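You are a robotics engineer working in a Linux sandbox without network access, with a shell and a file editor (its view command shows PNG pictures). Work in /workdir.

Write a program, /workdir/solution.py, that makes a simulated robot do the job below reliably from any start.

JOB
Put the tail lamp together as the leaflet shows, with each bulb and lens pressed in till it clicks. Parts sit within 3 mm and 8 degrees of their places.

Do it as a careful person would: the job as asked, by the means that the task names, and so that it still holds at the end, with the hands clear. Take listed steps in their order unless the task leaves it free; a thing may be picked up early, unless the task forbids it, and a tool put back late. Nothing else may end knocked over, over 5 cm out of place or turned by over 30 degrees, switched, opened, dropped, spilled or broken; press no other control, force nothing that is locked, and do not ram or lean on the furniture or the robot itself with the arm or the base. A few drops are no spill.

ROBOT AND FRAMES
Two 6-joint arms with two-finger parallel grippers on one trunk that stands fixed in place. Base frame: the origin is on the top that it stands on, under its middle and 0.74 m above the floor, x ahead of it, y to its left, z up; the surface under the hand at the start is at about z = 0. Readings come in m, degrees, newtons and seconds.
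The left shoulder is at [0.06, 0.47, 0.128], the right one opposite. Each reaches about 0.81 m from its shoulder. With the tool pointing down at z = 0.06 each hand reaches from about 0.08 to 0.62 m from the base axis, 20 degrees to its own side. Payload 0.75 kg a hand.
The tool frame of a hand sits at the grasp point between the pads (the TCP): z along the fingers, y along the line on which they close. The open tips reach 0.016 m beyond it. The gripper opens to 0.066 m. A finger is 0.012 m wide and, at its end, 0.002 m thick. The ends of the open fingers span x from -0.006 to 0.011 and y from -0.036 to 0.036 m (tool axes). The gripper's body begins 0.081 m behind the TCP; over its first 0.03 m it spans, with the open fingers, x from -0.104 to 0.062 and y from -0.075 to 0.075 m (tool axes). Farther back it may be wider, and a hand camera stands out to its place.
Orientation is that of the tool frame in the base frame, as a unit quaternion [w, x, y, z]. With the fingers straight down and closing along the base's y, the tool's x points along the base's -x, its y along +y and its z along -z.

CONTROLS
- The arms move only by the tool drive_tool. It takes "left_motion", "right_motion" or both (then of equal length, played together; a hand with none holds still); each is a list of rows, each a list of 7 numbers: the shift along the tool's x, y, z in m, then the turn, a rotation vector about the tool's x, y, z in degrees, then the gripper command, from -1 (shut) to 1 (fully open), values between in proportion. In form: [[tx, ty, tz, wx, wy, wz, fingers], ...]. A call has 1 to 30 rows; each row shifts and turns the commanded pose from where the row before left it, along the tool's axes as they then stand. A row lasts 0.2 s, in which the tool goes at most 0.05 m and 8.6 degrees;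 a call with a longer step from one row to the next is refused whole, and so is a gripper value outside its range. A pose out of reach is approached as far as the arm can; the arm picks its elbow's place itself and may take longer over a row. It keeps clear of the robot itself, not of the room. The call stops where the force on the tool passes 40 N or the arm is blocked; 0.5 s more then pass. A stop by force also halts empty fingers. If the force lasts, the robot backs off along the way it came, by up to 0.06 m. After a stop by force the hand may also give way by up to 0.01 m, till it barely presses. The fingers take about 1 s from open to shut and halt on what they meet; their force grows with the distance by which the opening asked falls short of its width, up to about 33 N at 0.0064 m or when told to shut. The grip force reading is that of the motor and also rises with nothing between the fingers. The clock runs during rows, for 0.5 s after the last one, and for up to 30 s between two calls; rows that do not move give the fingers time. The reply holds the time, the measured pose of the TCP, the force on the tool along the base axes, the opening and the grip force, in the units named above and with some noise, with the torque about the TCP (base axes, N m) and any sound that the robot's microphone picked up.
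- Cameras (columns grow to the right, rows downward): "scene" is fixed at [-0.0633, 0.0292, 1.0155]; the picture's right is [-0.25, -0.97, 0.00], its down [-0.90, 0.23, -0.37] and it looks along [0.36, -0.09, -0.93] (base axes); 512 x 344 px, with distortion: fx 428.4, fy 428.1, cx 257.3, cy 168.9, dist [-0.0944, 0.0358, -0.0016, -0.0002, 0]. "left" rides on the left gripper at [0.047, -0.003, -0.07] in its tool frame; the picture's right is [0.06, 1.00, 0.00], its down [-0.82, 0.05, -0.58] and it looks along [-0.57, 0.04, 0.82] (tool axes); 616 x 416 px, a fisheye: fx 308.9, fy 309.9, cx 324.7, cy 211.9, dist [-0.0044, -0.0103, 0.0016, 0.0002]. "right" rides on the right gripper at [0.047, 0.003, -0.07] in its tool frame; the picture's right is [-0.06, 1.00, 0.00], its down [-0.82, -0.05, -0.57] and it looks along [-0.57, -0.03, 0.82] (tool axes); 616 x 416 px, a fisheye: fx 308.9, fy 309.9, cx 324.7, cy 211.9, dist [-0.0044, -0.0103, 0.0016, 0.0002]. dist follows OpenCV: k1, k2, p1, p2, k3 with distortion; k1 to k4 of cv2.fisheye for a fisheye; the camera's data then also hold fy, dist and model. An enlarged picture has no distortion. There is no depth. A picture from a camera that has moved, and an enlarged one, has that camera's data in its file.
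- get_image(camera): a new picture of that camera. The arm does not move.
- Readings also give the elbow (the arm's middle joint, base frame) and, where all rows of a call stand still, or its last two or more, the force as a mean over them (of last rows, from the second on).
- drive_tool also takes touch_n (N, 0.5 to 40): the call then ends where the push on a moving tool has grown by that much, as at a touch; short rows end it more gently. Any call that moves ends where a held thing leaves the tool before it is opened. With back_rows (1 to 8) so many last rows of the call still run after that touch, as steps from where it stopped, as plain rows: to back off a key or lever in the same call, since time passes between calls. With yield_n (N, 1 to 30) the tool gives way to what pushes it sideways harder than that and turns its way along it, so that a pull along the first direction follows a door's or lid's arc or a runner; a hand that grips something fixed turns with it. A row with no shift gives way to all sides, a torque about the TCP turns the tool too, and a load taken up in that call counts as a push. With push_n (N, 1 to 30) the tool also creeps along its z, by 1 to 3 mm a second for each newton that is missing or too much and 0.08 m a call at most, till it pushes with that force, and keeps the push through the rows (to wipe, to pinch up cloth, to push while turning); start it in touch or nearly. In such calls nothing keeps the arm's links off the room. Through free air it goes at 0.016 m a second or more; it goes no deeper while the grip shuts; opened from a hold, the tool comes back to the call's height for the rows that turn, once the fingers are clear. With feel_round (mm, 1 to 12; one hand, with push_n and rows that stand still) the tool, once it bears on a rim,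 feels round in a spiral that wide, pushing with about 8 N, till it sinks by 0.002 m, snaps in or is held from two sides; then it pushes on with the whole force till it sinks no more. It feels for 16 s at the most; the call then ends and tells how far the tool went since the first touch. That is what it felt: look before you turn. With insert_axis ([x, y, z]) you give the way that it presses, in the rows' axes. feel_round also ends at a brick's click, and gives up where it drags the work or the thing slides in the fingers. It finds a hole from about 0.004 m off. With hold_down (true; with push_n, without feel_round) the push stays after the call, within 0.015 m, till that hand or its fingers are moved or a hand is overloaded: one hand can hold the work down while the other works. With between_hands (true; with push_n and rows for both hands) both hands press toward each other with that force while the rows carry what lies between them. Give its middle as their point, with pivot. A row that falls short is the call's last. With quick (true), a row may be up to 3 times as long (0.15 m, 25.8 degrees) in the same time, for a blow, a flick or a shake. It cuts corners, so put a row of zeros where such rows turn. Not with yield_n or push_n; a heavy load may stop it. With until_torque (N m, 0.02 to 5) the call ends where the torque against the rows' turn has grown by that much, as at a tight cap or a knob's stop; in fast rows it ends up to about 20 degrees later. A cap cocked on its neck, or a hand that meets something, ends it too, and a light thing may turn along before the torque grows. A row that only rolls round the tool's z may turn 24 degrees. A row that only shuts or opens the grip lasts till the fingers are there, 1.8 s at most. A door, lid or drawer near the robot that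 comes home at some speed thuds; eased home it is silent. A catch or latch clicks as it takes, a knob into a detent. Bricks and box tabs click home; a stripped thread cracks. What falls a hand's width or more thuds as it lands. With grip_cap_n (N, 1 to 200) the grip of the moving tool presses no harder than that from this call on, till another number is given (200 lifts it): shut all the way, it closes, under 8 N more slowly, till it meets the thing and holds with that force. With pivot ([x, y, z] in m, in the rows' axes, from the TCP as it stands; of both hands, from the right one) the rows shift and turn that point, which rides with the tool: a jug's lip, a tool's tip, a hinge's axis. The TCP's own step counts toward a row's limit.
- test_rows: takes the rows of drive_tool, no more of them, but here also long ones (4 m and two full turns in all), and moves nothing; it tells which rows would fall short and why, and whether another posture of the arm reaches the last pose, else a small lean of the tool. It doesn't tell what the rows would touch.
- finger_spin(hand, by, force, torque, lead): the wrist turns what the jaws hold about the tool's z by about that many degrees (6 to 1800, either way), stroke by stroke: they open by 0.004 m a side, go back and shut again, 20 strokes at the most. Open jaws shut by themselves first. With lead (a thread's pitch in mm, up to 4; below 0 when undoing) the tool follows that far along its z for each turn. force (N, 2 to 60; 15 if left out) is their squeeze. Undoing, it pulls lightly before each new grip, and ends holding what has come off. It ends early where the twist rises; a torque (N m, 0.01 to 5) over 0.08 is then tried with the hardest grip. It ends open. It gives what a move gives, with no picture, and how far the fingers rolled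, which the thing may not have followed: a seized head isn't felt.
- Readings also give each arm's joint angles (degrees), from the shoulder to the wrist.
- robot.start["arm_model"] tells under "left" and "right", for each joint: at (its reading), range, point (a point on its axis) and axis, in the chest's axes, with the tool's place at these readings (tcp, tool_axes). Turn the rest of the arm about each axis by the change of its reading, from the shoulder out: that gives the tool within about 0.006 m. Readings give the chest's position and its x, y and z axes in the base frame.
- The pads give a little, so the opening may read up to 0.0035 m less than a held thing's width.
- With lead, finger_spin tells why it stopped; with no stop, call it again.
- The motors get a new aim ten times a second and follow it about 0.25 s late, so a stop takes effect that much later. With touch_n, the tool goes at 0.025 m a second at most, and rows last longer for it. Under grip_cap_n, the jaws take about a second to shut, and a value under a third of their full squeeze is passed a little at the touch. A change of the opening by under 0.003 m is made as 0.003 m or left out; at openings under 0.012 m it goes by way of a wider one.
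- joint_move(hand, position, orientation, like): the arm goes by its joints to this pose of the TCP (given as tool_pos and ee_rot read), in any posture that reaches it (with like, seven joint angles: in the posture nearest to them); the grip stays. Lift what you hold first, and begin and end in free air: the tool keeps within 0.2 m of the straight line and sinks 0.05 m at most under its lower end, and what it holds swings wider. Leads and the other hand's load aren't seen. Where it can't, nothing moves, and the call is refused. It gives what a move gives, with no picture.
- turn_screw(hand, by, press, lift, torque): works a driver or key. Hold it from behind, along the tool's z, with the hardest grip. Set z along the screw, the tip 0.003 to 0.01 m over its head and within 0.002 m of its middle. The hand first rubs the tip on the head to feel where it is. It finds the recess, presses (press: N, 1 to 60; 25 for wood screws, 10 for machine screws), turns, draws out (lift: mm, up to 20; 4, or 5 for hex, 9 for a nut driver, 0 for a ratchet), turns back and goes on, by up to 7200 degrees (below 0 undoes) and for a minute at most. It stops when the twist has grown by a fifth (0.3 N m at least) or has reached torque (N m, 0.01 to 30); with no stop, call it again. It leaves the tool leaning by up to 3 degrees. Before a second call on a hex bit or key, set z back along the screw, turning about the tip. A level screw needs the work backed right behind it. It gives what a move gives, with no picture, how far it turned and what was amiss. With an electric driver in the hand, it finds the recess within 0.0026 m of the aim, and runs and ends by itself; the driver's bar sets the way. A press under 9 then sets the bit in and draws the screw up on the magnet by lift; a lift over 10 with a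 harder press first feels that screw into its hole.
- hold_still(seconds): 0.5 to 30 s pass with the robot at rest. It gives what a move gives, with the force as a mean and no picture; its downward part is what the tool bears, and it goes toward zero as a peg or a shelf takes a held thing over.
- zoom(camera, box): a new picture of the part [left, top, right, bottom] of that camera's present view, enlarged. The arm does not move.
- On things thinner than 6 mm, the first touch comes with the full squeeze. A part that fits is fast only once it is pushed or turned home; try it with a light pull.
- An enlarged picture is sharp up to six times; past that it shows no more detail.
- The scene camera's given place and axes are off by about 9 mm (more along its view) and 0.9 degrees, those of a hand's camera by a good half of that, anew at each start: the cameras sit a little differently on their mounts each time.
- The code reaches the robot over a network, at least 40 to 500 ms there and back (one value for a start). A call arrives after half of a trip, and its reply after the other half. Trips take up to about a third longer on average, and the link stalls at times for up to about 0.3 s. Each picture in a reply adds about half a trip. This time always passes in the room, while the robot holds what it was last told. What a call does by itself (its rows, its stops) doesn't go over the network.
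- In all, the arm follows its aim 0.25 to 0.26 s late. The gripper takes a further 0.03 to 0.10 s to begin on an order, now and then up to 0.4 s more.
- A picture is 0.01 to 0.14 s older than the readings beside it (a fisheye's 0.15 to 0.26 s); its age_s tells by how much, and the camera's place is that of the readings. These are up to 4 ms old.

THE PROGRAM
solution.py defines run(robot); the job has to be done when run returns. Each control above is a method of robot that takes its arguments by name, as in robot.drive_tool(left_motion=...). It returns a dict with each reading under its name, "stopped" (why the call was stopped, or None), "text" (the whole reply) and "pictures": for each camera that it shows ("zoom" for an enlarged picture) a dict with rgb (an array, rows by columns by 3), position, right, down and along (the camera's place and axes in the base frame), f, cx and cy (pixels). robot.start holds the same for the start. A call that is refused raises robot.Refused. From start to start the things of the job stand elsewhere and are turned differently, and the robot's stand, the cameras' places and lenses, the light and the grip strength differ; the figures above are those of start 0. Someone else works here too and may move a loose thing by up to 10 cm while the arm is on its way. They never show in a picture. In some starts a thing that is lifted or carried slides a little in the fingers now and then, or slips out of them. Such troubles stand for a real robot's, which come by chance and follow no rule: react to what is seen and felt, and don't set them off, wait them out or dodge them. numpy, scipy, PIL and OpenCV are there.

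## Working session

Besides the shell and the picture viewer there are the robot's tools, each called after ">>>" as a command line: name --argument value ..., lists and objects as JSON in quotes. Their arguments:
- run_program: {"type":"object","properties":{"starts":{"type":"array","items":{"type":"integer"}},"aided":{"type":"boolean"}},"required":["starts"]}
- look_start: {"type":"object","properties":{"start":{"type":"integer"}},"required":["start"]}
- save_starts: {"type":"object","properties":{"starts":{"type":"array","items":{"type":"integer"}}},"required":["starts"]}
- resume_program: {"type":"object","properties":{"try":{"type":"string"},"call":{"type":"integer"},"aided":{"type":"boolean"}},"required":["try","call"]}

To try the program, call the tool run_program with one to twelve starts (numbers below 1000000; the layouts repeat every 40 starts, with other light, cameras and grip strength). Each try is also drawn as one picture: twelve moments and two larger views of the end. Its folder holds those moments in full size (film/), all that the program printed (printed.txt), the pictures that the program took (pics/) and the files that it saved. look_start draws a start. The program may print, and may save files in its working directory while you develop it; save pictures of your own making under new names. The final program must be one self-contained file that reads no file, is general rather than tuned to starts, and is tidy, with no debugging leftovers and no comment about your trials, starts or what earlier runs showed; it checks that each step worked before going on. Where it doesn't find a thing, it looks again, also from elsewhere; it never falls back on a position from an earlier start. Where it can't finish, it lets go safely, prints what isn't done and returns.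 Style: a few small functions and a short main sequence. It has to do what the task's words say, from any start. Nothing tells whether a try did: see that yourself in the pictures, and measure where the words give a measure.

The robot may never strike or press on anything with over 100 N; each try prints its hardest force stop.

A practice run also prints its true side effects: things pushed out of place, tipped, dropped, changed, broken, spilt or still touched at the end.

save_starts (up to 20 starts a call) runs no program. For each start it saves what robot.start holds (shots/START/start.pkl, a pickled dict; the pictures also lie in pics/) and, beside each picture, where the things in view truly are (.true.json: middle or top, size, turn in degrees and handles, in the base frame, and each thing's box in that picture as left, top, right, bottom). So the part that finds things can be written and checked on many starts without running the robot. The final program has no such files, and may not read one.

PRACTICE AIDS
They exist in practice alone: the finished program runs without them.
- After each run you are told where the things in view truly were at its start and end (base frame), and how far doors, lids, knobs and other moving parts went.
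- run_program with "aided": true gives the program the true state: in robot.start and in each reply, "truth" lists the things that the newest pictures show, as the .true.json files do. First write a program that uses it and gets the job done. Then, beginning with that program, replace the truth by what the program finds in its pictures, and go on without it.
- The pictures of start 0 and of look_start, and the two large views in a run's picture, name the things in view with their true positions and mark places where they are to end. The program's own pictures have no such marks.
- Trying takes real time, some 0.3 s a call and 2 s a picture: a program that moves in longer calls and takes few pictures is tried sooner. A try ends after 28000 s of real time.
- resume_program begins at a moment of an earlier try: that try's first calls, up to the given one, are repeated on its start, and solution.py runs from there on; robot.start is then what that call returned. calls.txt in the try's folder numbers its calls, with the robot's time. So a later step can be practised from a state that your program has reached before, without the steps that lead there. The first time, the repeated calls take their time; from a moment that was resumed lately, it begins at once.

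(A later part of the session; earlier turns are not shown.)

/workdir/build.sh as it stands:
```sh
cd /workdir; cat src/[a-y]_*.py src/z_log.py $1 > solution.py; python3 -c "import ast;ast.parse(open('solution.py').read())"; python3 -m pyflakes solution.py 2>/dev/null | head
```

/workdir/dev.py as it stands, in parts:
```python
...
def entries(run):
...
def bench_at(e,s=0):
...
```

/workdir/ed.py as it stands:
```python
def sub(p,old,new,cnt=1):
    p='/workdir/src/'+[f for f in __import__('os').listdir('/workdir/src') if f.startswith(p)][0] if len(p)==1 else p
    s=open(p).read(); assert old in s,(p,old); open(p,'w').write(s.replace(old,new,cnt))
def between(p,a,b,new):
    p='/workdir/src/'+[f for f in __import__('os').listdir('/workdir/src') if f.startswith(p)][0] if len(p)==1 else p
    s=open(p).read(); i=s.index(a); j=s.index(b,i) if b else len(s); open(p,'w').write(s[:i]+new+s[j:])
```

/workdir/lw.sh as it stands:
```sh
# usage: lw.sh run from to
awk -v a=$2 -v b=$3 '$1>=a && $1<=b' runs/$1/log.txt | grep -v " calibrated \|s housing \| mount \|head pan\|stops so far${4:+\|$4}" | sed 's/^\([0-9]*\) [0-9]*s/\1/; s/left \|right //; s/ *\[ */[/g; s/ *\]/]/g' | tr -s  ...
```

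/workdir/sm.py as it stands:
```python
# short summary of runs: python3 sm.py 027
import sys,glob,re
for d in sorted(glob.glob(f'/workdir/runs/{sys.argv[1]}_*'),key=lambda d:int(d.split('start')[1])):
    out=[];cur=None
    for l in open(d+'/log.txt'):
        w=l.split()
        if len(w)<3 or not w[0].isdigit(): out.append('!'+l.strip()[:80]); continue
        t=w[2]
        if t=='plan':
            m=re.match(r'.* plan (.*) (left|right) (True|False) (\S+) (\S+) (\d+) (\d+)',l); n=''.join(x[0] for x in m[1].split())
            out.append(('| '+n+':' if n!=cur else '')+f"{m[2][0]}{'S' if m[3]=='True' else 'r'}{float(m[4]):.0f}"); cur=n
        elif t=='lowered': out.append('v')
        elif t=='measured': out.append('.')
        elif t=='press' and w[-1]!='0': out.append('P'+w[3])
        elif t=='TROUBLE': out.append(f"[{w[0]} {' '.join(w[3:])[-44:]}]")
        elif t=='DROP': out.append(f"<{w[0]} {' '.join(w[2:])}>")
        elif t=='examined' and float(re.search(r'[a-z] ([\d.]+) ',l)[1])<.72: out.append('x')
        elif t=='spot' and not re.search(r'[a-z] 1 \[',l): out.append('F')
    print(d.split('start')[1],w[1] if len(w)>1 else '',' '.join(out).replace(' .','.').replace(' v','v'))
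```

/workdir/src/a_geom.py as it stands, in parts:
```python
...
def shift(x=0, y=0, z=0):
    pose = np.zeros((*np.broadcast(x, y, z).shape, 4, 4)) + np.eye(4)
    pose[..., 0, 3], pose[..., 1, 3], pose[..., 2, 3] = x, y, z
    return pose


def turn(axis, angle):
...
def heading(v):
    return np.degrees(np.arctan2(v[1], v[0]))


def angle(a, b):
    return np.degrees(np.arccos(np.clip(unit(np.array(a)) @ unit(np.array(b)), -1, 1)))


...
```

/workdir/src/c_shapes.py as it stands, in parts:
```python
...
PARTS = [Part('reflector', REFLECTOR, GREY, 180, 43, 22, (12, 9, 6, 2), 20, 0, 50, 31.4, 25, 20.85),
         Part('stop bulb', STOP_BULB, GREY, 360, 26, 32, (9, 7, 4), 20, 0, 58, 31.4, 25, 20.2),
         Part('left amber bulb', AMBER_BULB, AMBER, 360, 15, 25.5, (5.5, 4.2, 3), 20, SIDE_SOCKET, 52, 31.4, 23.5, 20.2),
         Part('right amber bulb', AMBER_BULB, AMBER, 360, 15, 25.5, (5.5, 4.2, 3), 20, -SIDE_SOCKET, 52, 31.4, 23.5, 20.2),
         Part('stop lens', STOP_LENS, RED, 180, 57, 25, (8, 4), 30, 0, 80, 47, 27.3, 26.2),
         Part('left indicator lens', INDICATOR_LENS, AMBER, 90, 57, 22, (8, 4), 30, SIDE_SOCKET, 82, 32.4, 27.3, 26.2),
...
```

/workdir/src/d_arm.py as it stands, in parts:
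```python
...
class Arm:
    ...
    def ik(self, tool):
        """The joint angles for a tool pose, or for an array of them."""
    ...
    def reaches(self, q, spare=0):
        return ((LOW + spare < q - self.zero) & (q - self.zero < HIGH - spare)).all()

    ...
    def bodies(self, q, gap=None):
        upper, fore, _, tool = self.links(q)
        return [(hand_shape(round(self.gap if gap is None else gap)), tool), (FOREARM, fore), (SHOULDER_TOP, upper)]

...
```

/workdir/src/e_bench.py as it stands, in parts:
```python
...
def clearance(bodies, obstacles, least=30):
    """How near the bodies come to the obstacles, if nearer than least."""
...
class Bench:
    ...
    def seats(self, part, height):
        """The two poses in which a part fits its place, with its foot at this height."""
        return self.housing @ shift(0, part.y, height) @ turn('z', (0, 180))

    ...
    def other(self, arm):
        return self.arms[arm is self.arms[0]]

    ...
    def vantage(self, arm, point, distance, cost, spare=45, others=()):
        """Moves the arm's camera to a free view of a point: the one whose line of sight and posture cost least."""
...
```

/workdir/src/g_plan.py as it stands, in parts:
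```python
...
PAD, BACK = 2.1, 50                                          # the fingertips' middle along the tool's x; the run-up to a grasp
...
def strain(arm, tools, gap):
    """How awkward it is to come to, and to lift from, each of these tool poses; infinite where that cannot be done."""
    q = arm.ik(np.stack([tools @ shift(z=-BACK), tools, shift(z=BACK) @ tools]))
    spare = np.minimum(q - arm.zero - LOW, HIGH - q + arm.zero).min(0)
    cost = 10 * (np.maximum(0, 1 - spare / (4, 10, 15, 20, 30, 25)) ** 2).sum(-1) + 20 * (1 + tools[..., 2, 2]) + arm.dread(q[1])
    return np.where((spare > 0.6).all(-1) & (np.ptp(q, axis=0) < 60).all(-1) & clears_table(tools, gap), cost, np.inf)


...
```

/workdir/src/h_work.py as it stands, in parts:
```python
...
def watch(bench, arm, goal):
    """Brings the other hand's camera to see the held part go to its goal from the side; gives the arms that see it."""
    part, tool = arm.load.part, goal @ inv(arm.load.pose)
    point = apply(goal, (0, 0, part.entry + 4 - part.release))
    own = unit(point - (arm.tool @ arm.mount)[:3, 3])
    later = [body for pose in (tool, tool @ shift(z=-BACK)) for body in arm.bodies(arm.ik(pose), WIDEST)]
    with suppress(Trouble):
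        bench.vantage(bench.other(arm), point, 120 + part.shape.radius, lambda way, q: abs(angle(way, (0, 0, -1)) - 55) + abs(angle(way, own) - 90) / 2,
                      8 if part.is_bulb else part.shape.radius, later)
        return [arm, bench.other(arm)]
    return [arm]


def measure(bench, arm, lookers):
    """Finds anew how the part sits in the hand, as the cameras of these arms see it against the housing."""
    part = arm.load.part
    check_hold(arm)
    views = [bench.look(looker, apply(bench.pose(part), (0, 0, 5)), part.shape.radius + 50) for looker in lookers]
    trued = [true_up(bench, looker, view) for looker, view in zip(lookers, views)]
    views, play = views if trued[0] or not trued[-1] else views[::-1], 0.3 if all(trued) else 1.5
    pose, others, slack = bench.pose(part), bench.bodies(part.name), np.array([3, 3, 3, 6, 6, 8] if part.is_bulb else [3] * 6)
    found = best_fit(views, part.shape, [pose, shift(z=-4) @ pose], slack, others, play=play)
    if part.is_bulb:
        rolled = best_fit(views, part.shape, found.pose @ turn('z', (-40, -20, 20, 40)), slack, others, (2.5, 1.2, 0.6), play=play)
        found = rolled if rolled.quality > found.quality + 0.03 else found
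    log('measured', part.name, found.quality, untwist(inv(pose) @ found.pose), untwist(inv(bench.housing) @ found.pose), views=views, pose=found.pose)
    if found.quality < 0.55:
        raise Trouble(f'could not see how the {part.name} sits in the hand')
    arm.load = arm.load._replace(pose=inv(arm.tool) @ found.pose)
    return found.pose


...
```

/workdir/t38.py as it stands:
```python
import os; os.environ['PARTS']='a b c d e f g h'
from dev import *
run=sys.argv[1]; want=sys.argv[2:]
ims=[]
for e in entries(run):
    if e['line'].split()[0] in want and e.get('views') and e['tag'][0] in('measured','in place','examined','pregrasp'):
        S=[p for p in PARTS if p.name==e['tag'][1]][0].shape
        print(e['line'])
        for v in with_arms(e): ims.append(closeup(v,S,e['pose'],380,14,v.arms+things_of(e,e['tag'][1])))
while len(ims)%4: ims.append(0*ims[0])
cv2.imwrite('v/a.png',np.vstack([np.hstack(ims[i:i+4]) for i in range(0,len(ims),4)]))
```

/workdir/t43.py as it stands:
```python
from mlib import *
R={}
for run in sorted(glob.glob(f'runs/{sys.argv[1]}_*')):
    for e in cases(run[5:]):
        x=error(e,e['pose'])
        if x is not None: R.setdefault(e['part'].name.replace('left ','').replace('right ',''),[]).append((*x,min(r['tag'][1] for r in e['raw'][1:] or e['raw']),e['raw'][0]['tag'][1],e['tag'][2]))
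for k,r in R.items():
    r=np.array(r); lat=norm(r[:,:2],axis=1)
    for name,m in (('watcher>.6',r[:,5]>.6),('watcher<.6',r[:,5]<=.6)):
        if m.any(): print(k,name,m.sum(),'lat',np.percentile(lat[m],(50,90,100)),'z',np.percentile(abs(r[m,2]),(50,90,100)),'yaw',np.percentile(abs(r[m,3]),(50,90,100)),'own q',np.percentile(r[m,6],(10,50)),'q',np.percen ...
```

```bash
cd /workdir && uptime; sh lw.sh 032_start20 110 230 "trued" | cut -c1-170; sh lw.sh 032_start20 400 475 | cut -c1-170
```

```text
 17:46:33 up  7:21,  0 users,  load average: 0.10, 0.15, 0.20
114 measured reflector 0.9[0.1 0. -0. 0. -0.1 0.1][1.1 -0.6 35.9 -0.2 -0.3 0.1] TRUE[316. 29. 49.] 90.0 0[0.035, 0.062]
120 measured reflector 0.9[-0. 0. 0. 0. 0.1 -0.][-0.8 0. 33.5 0.1 0.1 -0.] TRUE[314. 30. 46.] 90.0 0[0.032, 0.059]
121 lowered[3.3, -5.5, -0.4][-0.6 0.2 -3.4]
123 measured reflector 0.91[-0. -0. -0. -0. -0. -0.][-0.6 0.4 22.7 0.2 0.1 -0.1] TRUE[314. 30. 35.] 90.0 0[0.022, 0.049]
128 in place reflector 0.93[0.4 -0. -0.5 -0.1 -0.2 1.1] TRUE[315. 30. 33.] 91.0 0[0.02, 0.046]
132 spot stop bulb 1[(0.91, 1)]
135 examined stop bulb 0.87 0[397.4 334.5 13.][0. 1. -0.] TRUE[397. 335. 13.] -76.0 90[0.0, 0.026]
135 plan stop bulb True 19.19 26 50 40[314.5 28.5 25.]
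138 pregrasp stop bulb 0.8 0.82[0.9 -1.1 0. 0.1 0. 0.1]
142 gripped stop bulb 24.9 19.4[-0.1 -0.3 0.7 0.1 -0.2 -0.2]
148 measured stop bulb 0.88[0.2 2.4 0.6 2.3 -0.3 0.6][1.8 -0.7 60.9 2. -0.3 0.2] TRUE[317. 28. 84.] 89.0 1[0.06, 0.107]
151 measured stop bulb 0.87[0.4 -0.2 -0. -0.4 -0.5 0.3][0.6 -0.3 59.7 -0.4 -0.5 0.3] TRUE[315. 30. 83.] 89.0 3[0.059, 0.106]
156 measured stop bulb 0.88[-0.4 0.3 0.2 0.3 0.6 0.8][-0.4 1. 35.4 0.5 0.7 0.7] TRUE[315. 31. 58.] 88.0 2[0.034, 0.082]
161 measured stop bulb 0.89[0.3 -0.2 -0.1 -0.3 -0.6 3.6][0.4 -0.2 34.3 -0.3 -0.6 3.7] TRUE[315. 30. 57.] 88.0 3[0.033, 0.081]
162 lowered[0.2, 1.3, 6.1][0.3 -0.5 4.]
164 measured stop bulb 0.87[0. 0.9 0.1 1.7 -0.2 2.5][0.6 0. 29.1 1.4 -0.8 2.4] TRUE[315. 29. 52.] 85.0 1[0.029, 0.075]
171 measured stop bulb 0.87[-0.4 -0.4 0.2 -0.7 0.9 1.7][-0.3 0.8 35.2 -0.8 0.8 2.] TRUE[315. 31. 58.] 82.0 3[0.034, 0.081]
172 lowered[0.0, 2.6, 4.4][0.3 0.7 5.2]
174 measured stop bulb 0.85[0.6 0.1 -0.1 0.2 -1.1 3.9][0.8 0.6 30. -0. -1.7 3.3] TRUE[315. 31. 53.] 80.0 1[0.03, 0.076]
179 measured stop bulb 0.86[-0.2 1.5 -0.1 2.7 0.4 0.4][0.7 1.1 35.3 2.5 0.2 0.3] TRUE[316. 30. 58.] 77.0 1[0.035, 0.082]
185 measured stop bulb 0.85[-0.1 -0.1 -0.1 -0.2 0.3 -0.3][-1.2 -0.8 37.5 -0.3 0.5 -0.5] TRUE[314. 29. 60.] 76.0 3[0.037, 0.084]
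191 measured stop bulb 0.85[-0.1 -0.6 0.3 -1.1 0.1 0.8][-0.1 -1.3 37.3 -1.4 -0. 0.9] TRUE[315. 29. 60.] 77.0 3[0.036, 0.084]
197 measured stop bulb 0.9[-0.3 0.5 -0.1 0.8 0.5 -0.5][1.7 0.8 36.2 1. 0.5 -0.3] TRUE[317. 30. 59.] 76.0 2[0.036, 0.082]
198 lowered[3.8, -2.5, 4.9][2.7 -2. 5.9]
200 measured stop bulb 0.87[0.2 1.5 -0.1 3.1 -0.3 -1.8][3. -0.8 31.1 2.7 -1.2 -1.9] TRUE[318. 28. 54.] 77.0 1[0.031, 0.077]
207 measured stop bulb 0.85[0.5 -0.1 0.2 -0.4 -1. -3.8][-0.3 0.8 36.2 -0.3 -1.1 -4.] TRUE[314. 31. 59.] 78.0 3[0.035, 0.083]
213 measured stop bulb 0.9[-0.5 -0.5 -0. -0.9 0.9 0.3][-3.9 -0.7 36.3 -0.9 1. -0.1] TRUE[311. 30. 59.] 89.0 2[0.035, 0.083]
219 measured stop bulb 0.87[-0. -0.5 -0. -0.6 0.2 -0.6][-1.7 -0.1 36.5 -0.5 0.2 -0.7] TRUE[313. 30. 59.] 89.0 1[0.036, 0.083]
220 lowered[-0.4, 1.4, 0.9][-0.4 0.6 -3.2]
222 measured stop bulb 0.86[-0. 0.2 -0. 0.2 -0.1 1.8][-0.3 0.5 22.1 0.6 -0.8 1.3] TRUE[314. 30. 45.] 89.0 2[0.021, 0.068]
227 in place stop bulb 0.89[0.8 0.1 0.1 0.4 0.2 -0.4] TRUE[315. 30. 44.] 91.0 0[0.021, 0.067]
402 spot stop lens 1[(0.96, 2)]
403 examined stop lens 0.94 0.1[252.7 -350.4 22.4][0. 0. 1.] TRUE[255. -348. 23.] -77.0 0[0.0, 0.046]
403 plan stop lens True 0.15 57 5 5[314.5 28.5 27.3]
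407 pregrasp stop lens 0.91 0.92[-0.2 -0.4 0.6 -0.3 -0.1 0.1]
411 gripped stop lens 56.2 33.1[-0.1 0.1 1.4 0.2 -0.1 0.2]
417 trued 0[0. 0. 0. 0. 0. 0.]
417 trued 0.68[-0.3 1.7 -0. 0.1 0.3 0.1]
417 measured stop lens 0.85[0.7 1.4 -6.8 0.8 -0.4 -0.9][-1.8 -1.5 75.4 1.2 0.8 179.8] TRUE[314. 30. 98.] 90.0 0[0.075, 0.122]
421 trued 0[0. 0. 0. 0. 0. 0.]
421 trued 0.69[0.9 -0.3 0.1 -0.1 -0. 0.1]
421 measured stop lens 0.84[0.1 0.2 0.5 -0.2 0. 0.3][0.4 -0.8 78.2 0.1 0.1 -179.8] TRUE[316. 30. 101.] 90.0 1[0.077, 0.124]
427 trued 0[0. 0. 0. 0. 0. 0.]
427 trued 0.65[-0.5 0.2 0.2 0. -0. -0.]
427 measured stop lens 0.81[0.1 2.6 -0.3 -0.6 0.3 -0.][0.2 -0.9 56.3 -1. -1.3 179.8] TRUE[316. 33. 79.] 90.0 1[0.055, 0.103]
428 lowered[-6.2, -13.2, -1.6][0.4 0.1 4.]
430 trued 0[0. 0. 0. 0. 0. 0.]
430 trued 0.71[0.1 0.1 0.1 -0.1 -0.1 0.1]
430 measured stop lens 0.85[-0.3 -3.6 -1.3 -0.8 -0.3 -0.][0.8 3.7 30. -0.1 -1.2 179.8] TRUE[316. 34. 54.] 90.0 1[0.03, 0.078]
437 trued 0[0. 0. 0. 0. 0. 0.]
437 trued 0.68[0.1 -0.2 -0.4 0.1 -0.1 -0.1]
437 measured stop lens 0.84[0. -0.2 1.6 0.3 0.1 -0.][-0.3 0. 52.7 -0.3 0.6 180.] TRUE[315. 30. 75.] 90.0 0[0.052, 0.099]
438 lowered[3.4, 7.2, 5.6][-0.1 -0.7 0.1]
440 trued 0[0. 0. 0. 0. 0. 0.]
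440 trued 0.68[0.1 0. -0. -0. -0.1 0.1]
440 measured stop lens 0.81[-0.2 1. -0.8 0.7 0.3 -0.1][0.1 -1.7 26.6 -0.4 0.9 179.9] TRUE[315. 30. 50.] 90.0 0[0.027, 0.074]
446 trued 0.81[-0.8 0.9 -0.3 -0.2 0. -0.]
446 in place stop lens 0.89[-0.9 0. 1.7 -0.2 1. 0.1] TRUE[315. 30. 50.] 90.0 0[0.027, 0.073]
451 press 4[3.9, -6.6, 10.0][0.8 0.5 -0.4] 0
452 press 8[2.8, -5.8, 13.6][0.8 0.4 -0.3] 0
453 press 12[-4.2, 6.9, 11.6][0.8 0.4 -0.3] 0
454 press 16[-0.5, -0.3, 18.1][0.8 0.4 -0.2] 0
455 press 20[-0.3, -0.4, 20.5][0.9 0.5 -0.1] 0
456 told drive_tool['heard: snap']
456 press 24[2.7, -5.3, 25.8][1. 0.7 1.2] 1
462 spot indicator lens 1[(0.96, 3)]
463 examined indicator lens 0.94 0.1[408.8 -36.5 18.2][-0. -0. 1.] TRUE[409. -34. 20.] 29.0 0[0.0, 0.039]
463 plan indicator lens right True 12.43 57 20 20[314.4 116.6 27.3]
466 pregrasp indicator lens 0.95 0.93[0.1 0. 0.8 -0.2 -0. 0.1]
472 gripped indicator lens 56.0 32.7[-0.7 0.8 -0.4 -0.4 -0.1 0.2]
473 TROUBLE indicator lens found no free way
```

```bash
cd /workdir && python3 t38.py 032_start20 421 427 437 440 161 191
```

```text
161 402s measured stop bulb 0.89 [ 0.3 -0.2 -0.1 -0.3 -0.6  3.6] [ 0.4 -0.2 34.3 -0.3 -0.6  3.7] TRUE [315.  30.  57.] 88.0 3 [0.033, 0.081]
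191 473s measured stop bulb 0.85 [-0.1 -0.6  0.3 -1.1  0.1  0.8] [-0.1 -1.3 37.3 -1.4 -0.   0.9] TRUE [315.  29.  60.] 77.0 3 [0.036, 0.084]
421 1014s measured stop lens 0.84 [ 0.1  0.2  0.5 -0.2  0.   0.3] [   0.4   -0.8   78.2    0.1    0.1 -179.8] TRUE [316.  30. 101.] 90.0 1 [0.077, 0.124]
427 1027s measured stop lens 0.81 [ 0.1  2.6 -0.3 -0.6  0.3 -0. ] [  0.2  -0.9  56.3  -1.   -1.3 179.8] TRUE [316.  33.  79.] 90.0 1 [0.055, 0.103]
437 1048s measured stop lens 0.84 [ 0.  -0.2  1.6  0.3  0.1 -0. ] [ -0.3   0.   52.7  -0.3   0.6 180. ] TRUE [315.  30.  75.] 90.0 0 [0.052, 0.099]
440 1054s measured stop lens 0.81 [-0.2  1.  -0.8  0.7  0.3 -0.1] [  0.1  -1.7  26.6  -0.4   0.9 179.9] TRUE [315.  30.  50.] 90.0 0 [0.027, 0.074]
```

View /workdir/v/a.png

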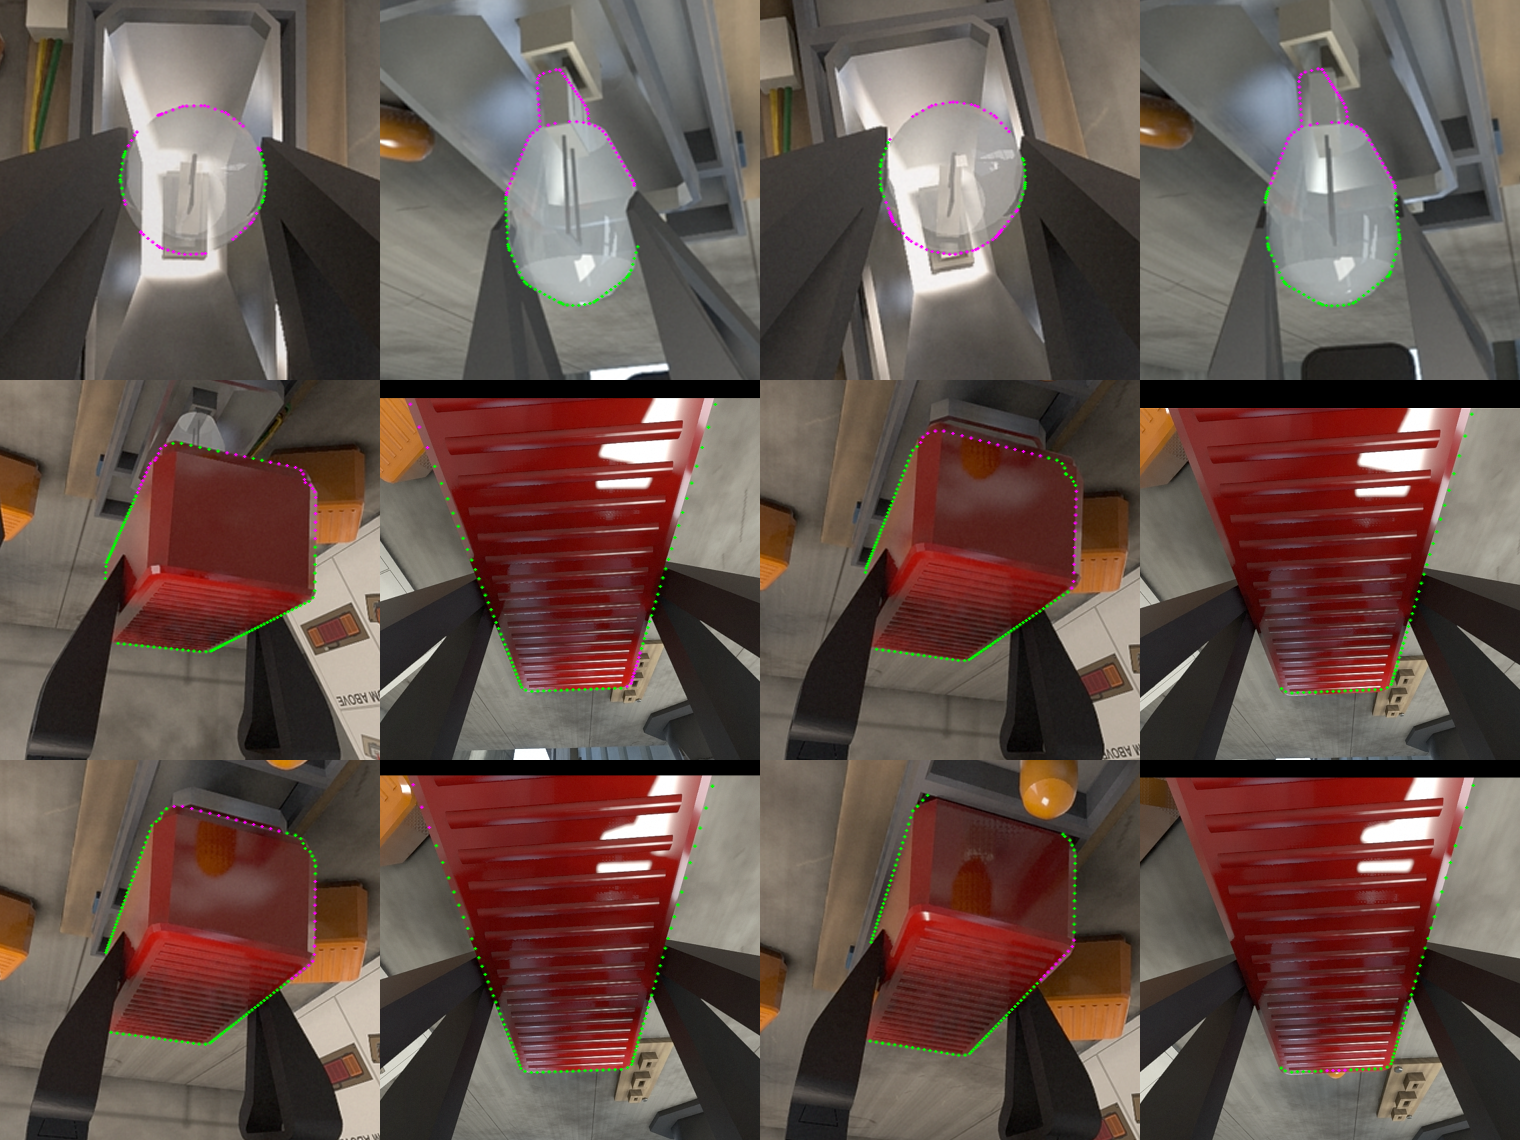

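```bash
cd /workdir && cat > t53.py <<'E'
from mlib import *
L=entries(sys.argv[1]); c=int(sys.argv[2])
e=[e for e in L if e.get('things') and int(e['line'].split()[0])==c and e['tag'][0]=='TROUBLE'][0]
pl=[x for x in L if x['tag'][0]=='plan' and int(x['line'].split()[0])<c][-1]
b=bench_at(e,3); arm=b.arms[pl['tag'][2]=='right']; part=[p for p in PARTS if p.name==e['tag'][1]][0]
pose=inv(arm.tool)@e['things'][part.name]
for s in b.seats(part,part.hover):
    q=arm.ik(s@inv(pose)); print((q-arm.zero).round(1),arm.reaches(q),{n:round(clearance(arm.bodies(q),[B]),1) for n,B in b.things.items()})
print(arm.read,{n:round(clearance(arm.bodies(arm.q),[B]),1) for n,B in b.things.items()})
E
python3 t53.py 032_start20 473
```

```text
[ 68.6  64.8  11.3  -6.6 121.  153.6] False {'housing': np.float64(30.0), 'leaflet': np.float64(30.0), 'rack': 30, 'stop lens': np.float64(-4.3), 'reflector': np.float64(20.7), 'left indicator lens': np.float64(30.0), 'right indicator lens': np.float64(30.0), 'stop bulb': np.float64(9.9), 'left amber bulb': np.float64(30.0), 'right amber bulb': np.float64(30.0)}
[ 63.5  56.4  22.5  11.1  82.1 -27.8] False {'housing': np.float64(30.0), 'leaflet': np.float64(30.0), 'rack': 30, 'stop lens': np.float64(30.0), 'reflector': 30, 'left indicator lens': 30, 'right indicator lens': 30, 'stop bulb': np.float64(30.0), 'left amber bulb': np.float64(30.0), 'right amber bulb': 30}
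[53.91 30.91 76.16 -7.37 54.01 27.23] {'housing': np.float64(30.0), 'leaflet': np.float64(30.0), 'rack': 30, 'stop lens': np.float64(30.0), 'reflector': np.float64(30.0), 'left indicator lens': np.float64(-0.8), 'right indicator lens': 30, 'stop bulb': np.float64(30.0), 'left amber bulb': 30, 'right amber bulb': np.float64(30.0)}
```

```bash
cd /workdir && python3 - <<'E'
from ed import *
sub('g',"tools, shift(z=BACK) @ tools]))\n    spare","tools, shift(z=BACK + 8) @ tools]))\n    spare")
sub('g',"(4, 10, 15, 20, 30, 25)","(4, 10, 25, 20, 30, 25)")
between('h','    with suppress(Trouble):\n        bench.vantage(bench.other(arm)','        return [arm, bench','''
    def cost(way, _):
        squareness = abs(np.cos(np.radians(2 * heading(way @ goal[:3, :3]))))
        return abs(angle(way, (0, 0, -1)) - 55) + abs(angle(way, own) - 90) / 2 + 30 * squareness ** 2

    with suppress(Trouble):
        bench.vantage(bench.other(arm), point, 120 + part.shape.radius, cost, 8 if part.is_bulb else part.shape.radius, later)
''')
sub('h','to see the held part go to its goal from the side;','to see the held part go to its goal, over a corner;')
sub('h',"turn('z', (-40, -20, 20, 40))","turn('z', (-40, -25, -12, 12, 25, 40))")
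sub('h',"[3, 3, 3, 6, 6, 8] if part.is_bulb","[3, 3, 3, 6, 6, 5] if part.is_bulb")
E
sh build.sh
```

```text
(no output)
```

>>> run_program --starts '[7,8,14,17,23,24,25,26,27,28,30,31]' --aided true

```text
start 7: the program ran to its end; ended at 2224 s after 985 calls; force stops 0; side effects: none; picture: runs/033_start7/film.png
truly, at the start (base frame, m): lamp reflector middle [0.38, 0.308, 0.013], turned -46.0 degrees; stop bulb middle [0.124, -0.101, 0.013], turned -167.0 degrees; amber bulb middle [0.212, 0.381, 0.008], turned -23.0 degrees; amber bulb middle [0.085, -0.004, 0.008], turned 50.0 degrees; stop lens middle [0.242, -0.254, 0.023], turned 59.0 degrees; indicator lens middle [0.24, -0.448, 0.02], turned 87.0 degrees; indicator lens middle [0.006, -0.173, 0.02], turned -63.0 degrees; leaflet middle [0.507, -0.04, 0.133], turned -87.0 degrees
truly, at the end (base frame, m): lamp reflector middle [0.265, -0.02, 0.033], turned -90.0 degrees; amber bulb middle [0.265, 0.068, 0.039], turned -90.0 degrees; stop lens middle [0.265, -0.02, 0.049], turned 90.0 degrees; indicator lens middle [0.265, -0.108, 0.046], turned 90.0 degrees; indicator lens middle [0.265, 0.068, 0.046], turned -90.0 degrees

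start 8: the program ran to its end; ended at 1082 s after 486 calls; force stops 0; side effects: none; picture: runs/033_start8/film.png
truly, at the start (base frame, m): lamp reflector middle [0.238, 0.452, 0.013], turned 158.0 degrees; stop bulb middle [0.337, 0.262, 0.013], turned 104.0 degrees; amber bulb middle [0.358, 0.19, 0.008], turned 148.0 degrees; amber bulb middle [0.494, 0.222, 0.008], turned -22.0 degrees; stop lens middle [0.12, -0.119, 0.023], turned -139.0 degrees; indicator lens middle [0.091, -0.264, 0.02], turned 75.0 degrees; indicator lens middle [0.278, -0.3, 0.02], turned 142.0 degrees; leaflet middle [0.54, -0.05, 0.133], turned -102.0 degrees
truly, at the end (base frame, m): lamp reflector middle [0.314, 0.03, 0.033], turned 90.0 degrees; stop bulb middle [0.315, 0.03, 0.043], turned 90.0 degrees; amber bulb middle [0.315, -0.058, 0.039], turned -90.0 degrees; amber bulb middle [0.315, 0.118, 0.039], turned 89.0 degrees; stop lens middle [0.315, 0.03, 0.049], turned 90.0 degrees; indicator lens middle [0.315, 0.118, 0.046], turned -90.0 degrees; indicator lens middle [0.315, -0.058, 0.046], turned 90.0 degrees

start 14: the program ran to its end; ended at 1945 s after 892 calls; force stops 0; side effects: none; picture: runs/033_start14/film.png
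truly, at the start (base frame, m): lamp reflector middle [0.136, 0.246, 0.013], turned -64.0 degrees; stop bulb middle [0.169, 0.085, 0.013], turned -59.0 degrees; amber bulb middle [0.409, 0.057, 0.008], turned 3.0 degrees; amber bulb middle [0.307, 0.218, 0.008], turned -74.0 degrees; stop lens middle [0.298, -0.222, 0.023], turned 143.0 degrees; indicator lens middle [0.433, -0.318, 0.02], turned -78.0 degrees; indicator lens middle [0.166, -0.335, 0.02], turned -154.0 degrees; leaflet middle [0.562, 0.103, 0.133], turned -95.0 degrees
truly, at the end (base frame, m): lamp reflector middle [0.315, 0.03, 0.033], turned -90.0 degrees; stop bulb middle [0.315, 0.03, 0.043], turned 89.0 degrees; amber bulb middle [0.315, -0.058, 0.039], turned -82.0 degrees; amber bulb middle [0.315, 0.118, 0.039], turned 88.0 degrees; stop lens middle [0.315, 0.03, 0.049], turned 90.0 degrees; indicator lens middle [0.315, 0.118, 0.046], turned -90.0 degrees; indicator lens middle [0.315, -0.058, 0.046], turned -89.0 degrees; leaflet middle [0.562, 0.103, 0.133], turned -95.0 degrees

start 17: the program ran to its end; ended at 1476 s after 630 calls; force stops 0; side effects: none; picture: runs/033_start17/film.png
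truly, at the start (base frame, m): lamp reflector middle [0.008, 0.128, 0.013], turned -21.0 degrees; stop bulb middle [0.15, 0.052, 0.014], turned 122.0 degrees; amber bulb middle [0.315, 0.293, 0.008], turned 55.0 degrees; amber bulb middle [0.16, 0.229, 0.011], turned -76.0 degrees; stop lens middle [0.312, -0.061, 0.023], turned -109.0 degrees; indicator lens middle [0.096, -0.3, 0.02], turned 48.0 degrees; indicator lens middle [0.397, -0.271, 0.02], turned -98.0 degrees; leaflet middle [0.476, 0.001, 0.133], turned -91.0 degrees
truly, at the end (base frame, m): stop bulb middle [0.215, 0.03, 0.043], turned 89.0 degrees; amber bulb middle [0.215, 0.118, 0.039], turned 89.0 degrees; amber bulb middle [0.215, -0.058, 0.039], turned 89.0 degrees; stop lens middle [0.215, 0.03, 0.049], turned -90.0 degrees; indicator lens middle [0.215, -0.058, 0.046], turned 90.0 degrees; indicator lens middle [0.215, 0.118, 0.046], turned -90.0 degrees

start 23: the program ran to its end; ended at 1157 s after 472 calls; force stops 0; side effects: none; picture: runs/033_start23/film.png
truly, at the start (base frame, m): lamp reflector middle [0.044, 0.124, 0.013], turned 160.0 degrees; stop bulb middle [0.245, 0.135, 0.013], turned 107.0 degrees; amber bulb middle [0.102, 0.323, 0.008], turned -44.0 degrees; amber bulb middle [0.182, 0.004, 0.007], turned 79.0 degrees; stop lens middle [0.379, -0.327, 0.023], turned 37.0 degrees; indicator lens middle [0.144, -0.111, 0.02], turned 106.0 degrees; indicator lens middle [0.207, -0.284, 0.02], turned 78.0 degrees; leaflet middle [0.495, 0.027, 0.133], turned -91.0 degrees
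truly, at the end (base frame, m): stop bulb middle [0.265, -0.02, 0.043], turned -89.0 degrees; amber bulb middle [0.265, 0.068, 0.039], turned 90.0 degrees; amber bulb middle [0.265, -0.108, 0.039], turned -90.0 degrees; stop lens middle [0.265, -0.02, 0.049], turned 90.0 degrees; indicator lens middle [0.265, 0.068, 0.046], turned 90.0 degrees; indicator lens middle [0.265, -0.108, 0.046], turned 90.0 degrees

start 24: the program ran to its end; ended at 1328 s after 598 calls; force stops 0; side effects: none; picture: runs/033_start24/film.png
truly, at the start (base frame, m): lamp reflector middle [0.42, 0.354, 0.013], turned 70.0 degrees; stop bulb middle [0.326, 0.234, 0.013], turned -16.0 degrees; amber bulb middle [0.432, 0.079, 0.008], turned 11.0 degrees; amber bulb middle [0.406, 0.133, 0.008], turned -96.0 degrees; stop lens middle [0.368, -0.289, 0.023], turned -143.0 degrees; indicator lens middle [0.421, -0.045, 0.02], turned 99.0 degrees; indicator lens middle [0.054, -0.228, 0.02], turned 130.0 degrees; leaflet middle [0.58, 0.03, 0.133], turned -90.0 degrees
truly, at the end (base frame, m): lamp reflector middle [0.315, 0.03, 0.033], turned -90.0 degrees; stop bulb middle [0.315, 0.03, 0.043], turned 88.0 degrees; amber bulb middle [0.315, -0.058, 0.039], turned -91.0 degrees; amber bulb middle [0.315, 0.118, 0.039], turned 89.0 degrees; stop lens middle [0.315, 0.03, 0.049], turned -90.0 degrees; indicator lens middle [0.315, 0.118, 0.046], turned 90.0 degrees; indicator lens middle [0.315, -0.058, 0.046], turned -90.0 degrees

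start 25: the program ran to its end; ended at 1360 s after 596 calls; force stops 0; side effects: none; picture: runs/033_start25/film.png
truly, at the start (base frame, m): lamp reflector middle [0.404, 0.254, 0.013], turned 43.0 degrees; stop bulb middle [0.389, 0.154, 0.013], turned -172.0 degrees; amber bulb middle [0.307, 0.346, 0.008], turned -136.0 degrees; amber bulb middle [0.361, 0.393, 0.008], turned 148.0 degrees; stop lens middle [0.064, -0.239, 0.023], turned -90.0 degrees; indicator lens middle [0.15, -0.103, 0.02], turned -6.0 degrees; indicator lens middle [0.303, -0.21, 0.02], turned -127.0 degrees; leaflet middle [0.55, -0.071, 0.133], turned -90.0 degrees
truly, at the end (base frame, m): lamp reflector middle [0.315, 0.03, 0.033], turned -90.0 degrees; stop bulb middle [0.315, 0.03, 0.043], turned 89.0 degrees; amber bulb middle [0.315, -0.058, 0.039], turned 90.0 degrees; amber bulb middle [0.315, 0.118, 0.039], turned 90.0 degrees; stop lens middle [0.315, 0.03, 0.049], turned -90.0 degrees; indicator lens middle [0.315, 0.118, 0.046], turned -90.0 degrees; indicator lens middle [0.315, -0.058, 0.046], turned -90.0 degrees

start 26: the program ran to its end; ended at 1274 s after 469 calls; force stops 11, the hardest at 42 N; side effects: stop lens is still touched; picture: runs/033_start26/film.png
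truly, at the start (base frame, m): lamp reflector middle [0.318, 0.236, 0.013], turned 9.0 degrees; stop bulb middle [0.048, 0.112, 0.013], turned -67.0 degrees; amber bulb middle [0.342, -0.016, 0.008], turned 89.0 degrees; amber bulb middle [0.117, 0.144, 0.008], turned 139.0 degrees; stop lens middle [0.315, -0.329, 0.023], turned 79.0 degrees; indicator lens middle [0.235, -0.195, 0.02], turned -68.0 degrees; indicator lens middle [0.073, -0.153, 0.02], turned -157.0 degrees; leaflet middle [0.478, -0.024, 0.133], turned -91.0 degrees
truly, at the end (base frame, m): lamp reflector middle [0.215, 0.03, 0.033], turned -90.0 degrees; stop bulb middle [0.215, 0.03, 0.043], turned 91.0 degrees; amber bulb middle [0.215, -0.058, 0.039], turned 90.0 degrees; amber bulb middle [0.215, 0.118, 0.039], turned 90.0 degrees; stop lens middle [0.383, -0.446, 0.289], turned -174.0 degrees; indicator lens middle [0.235, -0.195, 0.02], turned -68.0 degrees; indicator lens middle [0.073, -0.153, 0.02], turned -157.0 degrees
Not done: stop lens, left indicator lens, right indicator lens (could not put the stop lens in).

start 27: the program ran to its end; ended at 545 s after 187 calls; force stops 0; side effects: none; picture: runs/033_start27/film.png
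truly, at the start (base frame, m): lamp reflector middle [0.188, 0.366, 0.013], turned -164.0 degrees; stop bulb middle [-0.059, 0.154, 0.013], turned 116.0 degrees; amber bulb middle [0.095, 0.054, 0.008], turned -27.0 degrees; amber bulb middle [0.217, 0.304, 0.008], turned 2.0 degrees; stop lens middle [0.246, -0.238, 0.023], turned 178.0 degrees; indicator lens middle [0.271, 0.039, 0.02], turned -177.0 degrees; indicator lens middle [0.26, -0.11, 0.02], turned -14.0 degrees; leaflet middle [0.424, 0.03, 0.133], turned -90.0 degrees
truly, at the end (base frame, m): lamp reflector middle [0.165, 0.03, 0.033], turned -90.0 degrees; stop bulb middle [-0.059, 0.154, 0.013], turned 116.0 degrees; amber bulb middle [0.095, 0.054, 0.008], turned -27.0 degrees; amber bulb middle [0.217, 0.304, 0.008], turned 2.0 degrees; stop lens middle [0.246, -0.238, 0.023], turned 178.0 degrees; indicator lens middle [0.271, 0.039, 0.02], turned -177.0 degrees; indicator lens middle [0.26, -0.11, 0.02], turned -14.0 degrees
Not done: stop bulb, left amber bulb, right amber bulb, stop lens, left indicator lens, right indicator lens (could not put the stop bulb in).

start 28: the program ran to its end; ended at 1259 s after 572 calls; force stops 0; side effects: none; picture: runs/033_start28/film.png
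truly, at the start (base frame, m): lamp reflector middle [0.333, 0.269, 0.013], turned -49.0 degrees; stop bulb middle [0.139, 0.232, 0.013], turned -120.0 degrees; amber bulb middle [0.427, 0.068, 0.008], turned 20.0 degrees; amber bulb middle [0.415, 0.196, 0.008], turned -71.0 degrees; stop lens middle [0.302, -0.198, 0.023], turned 85.0 degrees; indicator lens middle [0.189, -0.326, 0.02], turned 79.0 degrees; indicator lens middle [0.113, -0.011, 0.02], turned 42.0 degrees; leaflet middle [0.566, 0.057, 0.133], turned -88.0 degrees
truly, at the end (base frame, m): lamp reflector middle [0.315, 0.03, 0.033], turned -90.0 degrees; stop bulb middle [0.315, 0.03, 0.043], turned 90.0 degrees; amber bulb middle [0.315, -0.058, 0.039], turned -90.0 degrees; amber bulb middle [0.315, 0.118, 0.039], turned 91.0 degrees; stop lens middle [0.315, 0.03, 0.049], turned 90.0 degrees; indicator lens middle [0.315, -0.058, 0.046], turned 90.0 degrees; indicator lens middle [0.315, 0.118, 0.046], turned -90.0 degrees

start 30: the program ran to its end; ended at 1245 s after 575 calls; force stops 0; side effects: none; picture: runs/033_start30/film.png
truly, at the start (base frame, m): lamp reflector middle [0.318, 0.239, 0.013], turned -14.0 degrees; stop bulb middle [0.052, 0.285, 0.013], turned -102.0 degrees; amber bulb middle [0.157, 0.04, 0.008], turned 130.0 degrees; amber bulb middle [0.146, -0.099, 0.008], turned -134.0 degrees; stop lens middle [0.292, -0.275, 0.023], turned 56.0 degrees; indicator lens middle [-0.016, -0.246, 0.02], turned 173.0 degrees; indicator lens middle [0.034, -0.122, 0.02], turned 104.0 degrees; leaflet middle [0.503, -0.072, 0.133], turned -94.0 degrees
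truly, at the end (base frame, m): lamp reflector middle [0.265, -0.02, 0.033], turned -90.0 degrees; amber bulb middle [0.265, 0.068, 0.039], turned 90.0 degrees; amber bulb middle [0.265, -0.108, 0.039], turned -90.0 degrees; stop lens middle [0.265, -0.02, 0.049], turned 90.0 degrees; indicator lens middle [0.265, -0.108, 0.046], turned 90.0 degrees; indicator lens middle [0.265, 0.068, 0.046], turned -90.0 degrees

start 31: the program ran to its end; ended at 2171 s after 867 calls; force stops 4, the hardest at 40 N; side effects: none; picture: runs/033_start31/film.png
truly, at the start (base frame, m): lamp reflector middle [0.223, 0.177, 0.013], turned 138.0 degrees; stop bulb middle [0.315, 0.084, 0.013], turned 158.0 degrees; amber bulb middle [0.33, 0.007, 0.008], turned 50.0 degrees; amber bulb middle [0.041, 0.305, 0.008], turned 89.0 degrees; stop lens middle [0.322, -0.101, 0.023], turned 90.0 degrees; indicator lens middle [0.022, -0.152, 0.02], turned -176.0 degrees; indicator lens middle [0.31, -0.256, 0.02], turned 9.0 degrees; leaflet middle [0.474, -0.07, 0.133], turned -90.0 degrees
truly, at the end (base frame, m): lamp reflector middle [0.215, -0.07, 0.033], turned 90.0 degrees; stop bulb middle [0.215, -0.07, 0.043], turned -90.0 degrees; amber bulb middle [0.215, -0.158, 0.039], turned 90.0 degrees; stop lens middle [0.215, -0.07, 0.049], turned -90.0 degrees; indicator lens middle [0.215, 0.018, 0.046], turned 90.0 degrees; indicator lens middle [0.215, -0.158, 0.046], turned 90.0 degrees; leaflet middle [0.474, -0.07, 0.133], turned -90.0 degrees
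```

```bash
cd /workdir; python3 sm.py 033 | cut -c1-700; python3 t43.py 033
```

```text
7 2217s x x x x F F x F | r:lS2....v. | sb:rr32 rS17....v. P20 | lab:lr32 lS24..... [398 ft amber bulb sits too far askew in the hand] rS20......v..v.....v.....v.....v....v. [567 amber bulb the left amber bulb did not go in] lr36 lS27....v. P16 x x | rab:lr45 lS18....v. P16 | sl:rS0...v. P24 | lil:rr24 [846  the left indicator lens is not where it was] rr11 rS1.......v. P24 | ril:rS2...v. P20
8 1074s x x x x | r:lS4...v. | sb:lS20...v. P16 | lab:lS27 [205 bulb the left amber bulb is not where it was] lS35.....v. P16 | rab:lr37 rS20.....v. P20 | sl:rS5...v. P20 | lil:rr8 lS1...v. P24 | ril:rS0....v. P20
14 1938s | r:lS2.....v. | sb:lr25 lS19......v. P16 | lab:lS20......v.....v. [277 ft amber bulb sits too far askew in the hand] lS17....v..v..v..v.....v. [367 ft amber bulb sits too far askew in the hand] lS18....v....v....v. P20 | rab:lr30 x F F rr31 lS23...v. P16 | sl:rS1......v....v. P24 | lil:rS5......v. P24 | ril:rS1.......v.....v.....v. [825 the right indicator lens is not in its place] F rS0......v. P24
17 1468s | r:lr32 lS3....v. | sb:lr27 lS16....v...v. P16 | lab:lS19.......v. P16 | rab:lS25......v.....v.....v.. [405 ht amber bulb sits too far askew in the hand] lS30...v. P16 | sl:rS0...v. P24 | lil:rS3......v. P24 | ril:rS1.....v. P20
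23 1150s | r:lS18....v. | sb:lr34 rS22....v. P20 | lab:lr34 lS25...v. P16 | rab:rS21...v. P16 | sl:rS0...v. P24 | lil:rS3...v. P24 | ril:rS0....v. P24
24 1321s | r:lS2...v. | sb:lS25...v. P16 | lab:lS18.....v. P16 | rab:lr27 rS24......v.....v. [326 ht amber bulb sits too far askew in the hand] rS25....v. P20 | sl:rS0......v. P24 | lil:lS4....v. P20 | ril:rr13 rS0......v. P24
25 1352s | r:lS2....v. | sb:lr25 lS18...v..v..v..v. P16 | lab:lS17.....v. P20 | rab:lS18...v. P16 | sl:rr20 rS0.....v...v.....v.....v. P24 | lil:rS5......v.....v. P20 | ril:rS0...v. P24
26 1274s | r:lS2...v. | sb:lr46 lS29. [159 the stop bulb sits too far askew in the hand] lS32.....v. P16 | lab:lS27.....v. P16 | rab:rr31 lr28 lS16....v. P20 | sl:rS1. [401 d not see how the stop lens sits in the hand] [404 stop lens something is in the way] [410 ; the commanded pose is now the measured one] [414 ; the commanded pose is now the measured one] [419 ; the commanded pose is now the measured one] [426 ; the commanded pose is now the measured one] [433 ; the commanded pose is now the measured one] [438 ; the commanded pose is now the measured one] [443 ; the commanded pose is now the measured one] [449 ; the commanded pose is now the measured one] [455 ; the commanded pose is now 
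27 531s | r:lS8...v. [119 b found no way to take hold of the stop bulb] [125 b found no way to take hold of the stop bulb] [131 b found no way to take hold of the stop bulb] [137 b found no way to take hold of the stop bulb] [143 b found no way to take hold of the stop bulb] [149 b found no way to take hold of the stop bulb] [155 b found no way to take hold of the stop bulb] [161 b found no way to take hold of the stop bulb] [167 b found no way to take hold of the stop bulb] [173 b found no way to take hold of the stop bulb] [179 b found no way to take hold of the stop bulb] [185 b found no way to take hold of the stop bulb]
28 1251s | r:lS2...v. | sb:lS20...v. P20 | lab:lS19.....v.....v.... [244 ft amber bulb sits too far askew in the hand] lS25...v. P12 | rab:lr29 rS20...v. P16 | sl:rS0......v. P24 | lil:lS4 [437  the left indicator lens is not where it was] lS0........v. P24 | ril:rS1.....v. P24
30 1239s x x x | r:lS2...v. | sb:lr43 rS19...v. P20 | lab:lS22....v. P16 | rab:rr31 rS27...v. P20 | sl:rS0 [372 stop lens the stop lens is not where it was] rS0.....v. P24 | lil:rr18 rS1.....v. P24 | ril:rS15.......v. P24
31 2171s x x x F x F | r:lS4.....v. x x x x F | sb:lr25 lr25 x F rS19.....v. P16 | lab:lr49 lS22......v. P16 | rab:lr31 lr32 lS25...v. P16 | sl:rS0....v. P28 F | lil:rS25....v. P20 | ril:rS0......v. P20
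reflector watcher>.6 56 lat [0.44 0.75 2.31] z [0.41 0.74 1.5 ] yaw [0.15 0.4  0.52] own q [0.83 0.87] q [0.86 0.88]
stop bulb watcher>.6 64 lat [0.52 0.89 2.36] z [0.32 0.79 2.8 ] yaw [ 1.18  3.31 26.58] own q [0.76 0.85] q [0.82 0.86]
amber bulb watcher>.6 206 lat [0.68 2.07 4.21] z [0.5  1.98 6.15] yaw [ 2.86 19.21 65.7 ] own q [0.67 0.79] q [0.8  0.85]
amber bulb watcher<.6 18 lat [0.62 1.98 3.1 ] z [1.65 5.86 6.25] yaw [ 1.94  6.01 13.69] own q [0.79 0.84] q [0.72 0.83]
stop lens watcher>.6 36 lat [1.47 2.99 4.97] z [1.24 2.51 3.57] yaw [0.18 0.5  0.95] own q [0.65 0.79] q [0.66 0.73]
stop lens watcher<.6 35 lat [1.4  2.99 3.83] z [0.32 2.19 5.29] yaw [0.22 0.48 0.94] own q [0.59 0.62] q [0.71 0.79]
indicator lens watcher>.6 105 lat [ 0.79  2.77 14.83] z [0.5  1.8  3.61] yaw [0.29 0.73 1.29] own q [0.63 0.79] q [0.76 0.84]
indicator lens watcher<.6 30 lat [1.15 2.52 3.96] z [0.47 1.41 1.98] yaw [0.25 0.79 1.69] own q [0.58 0.65] q [0.81 0.85]
```

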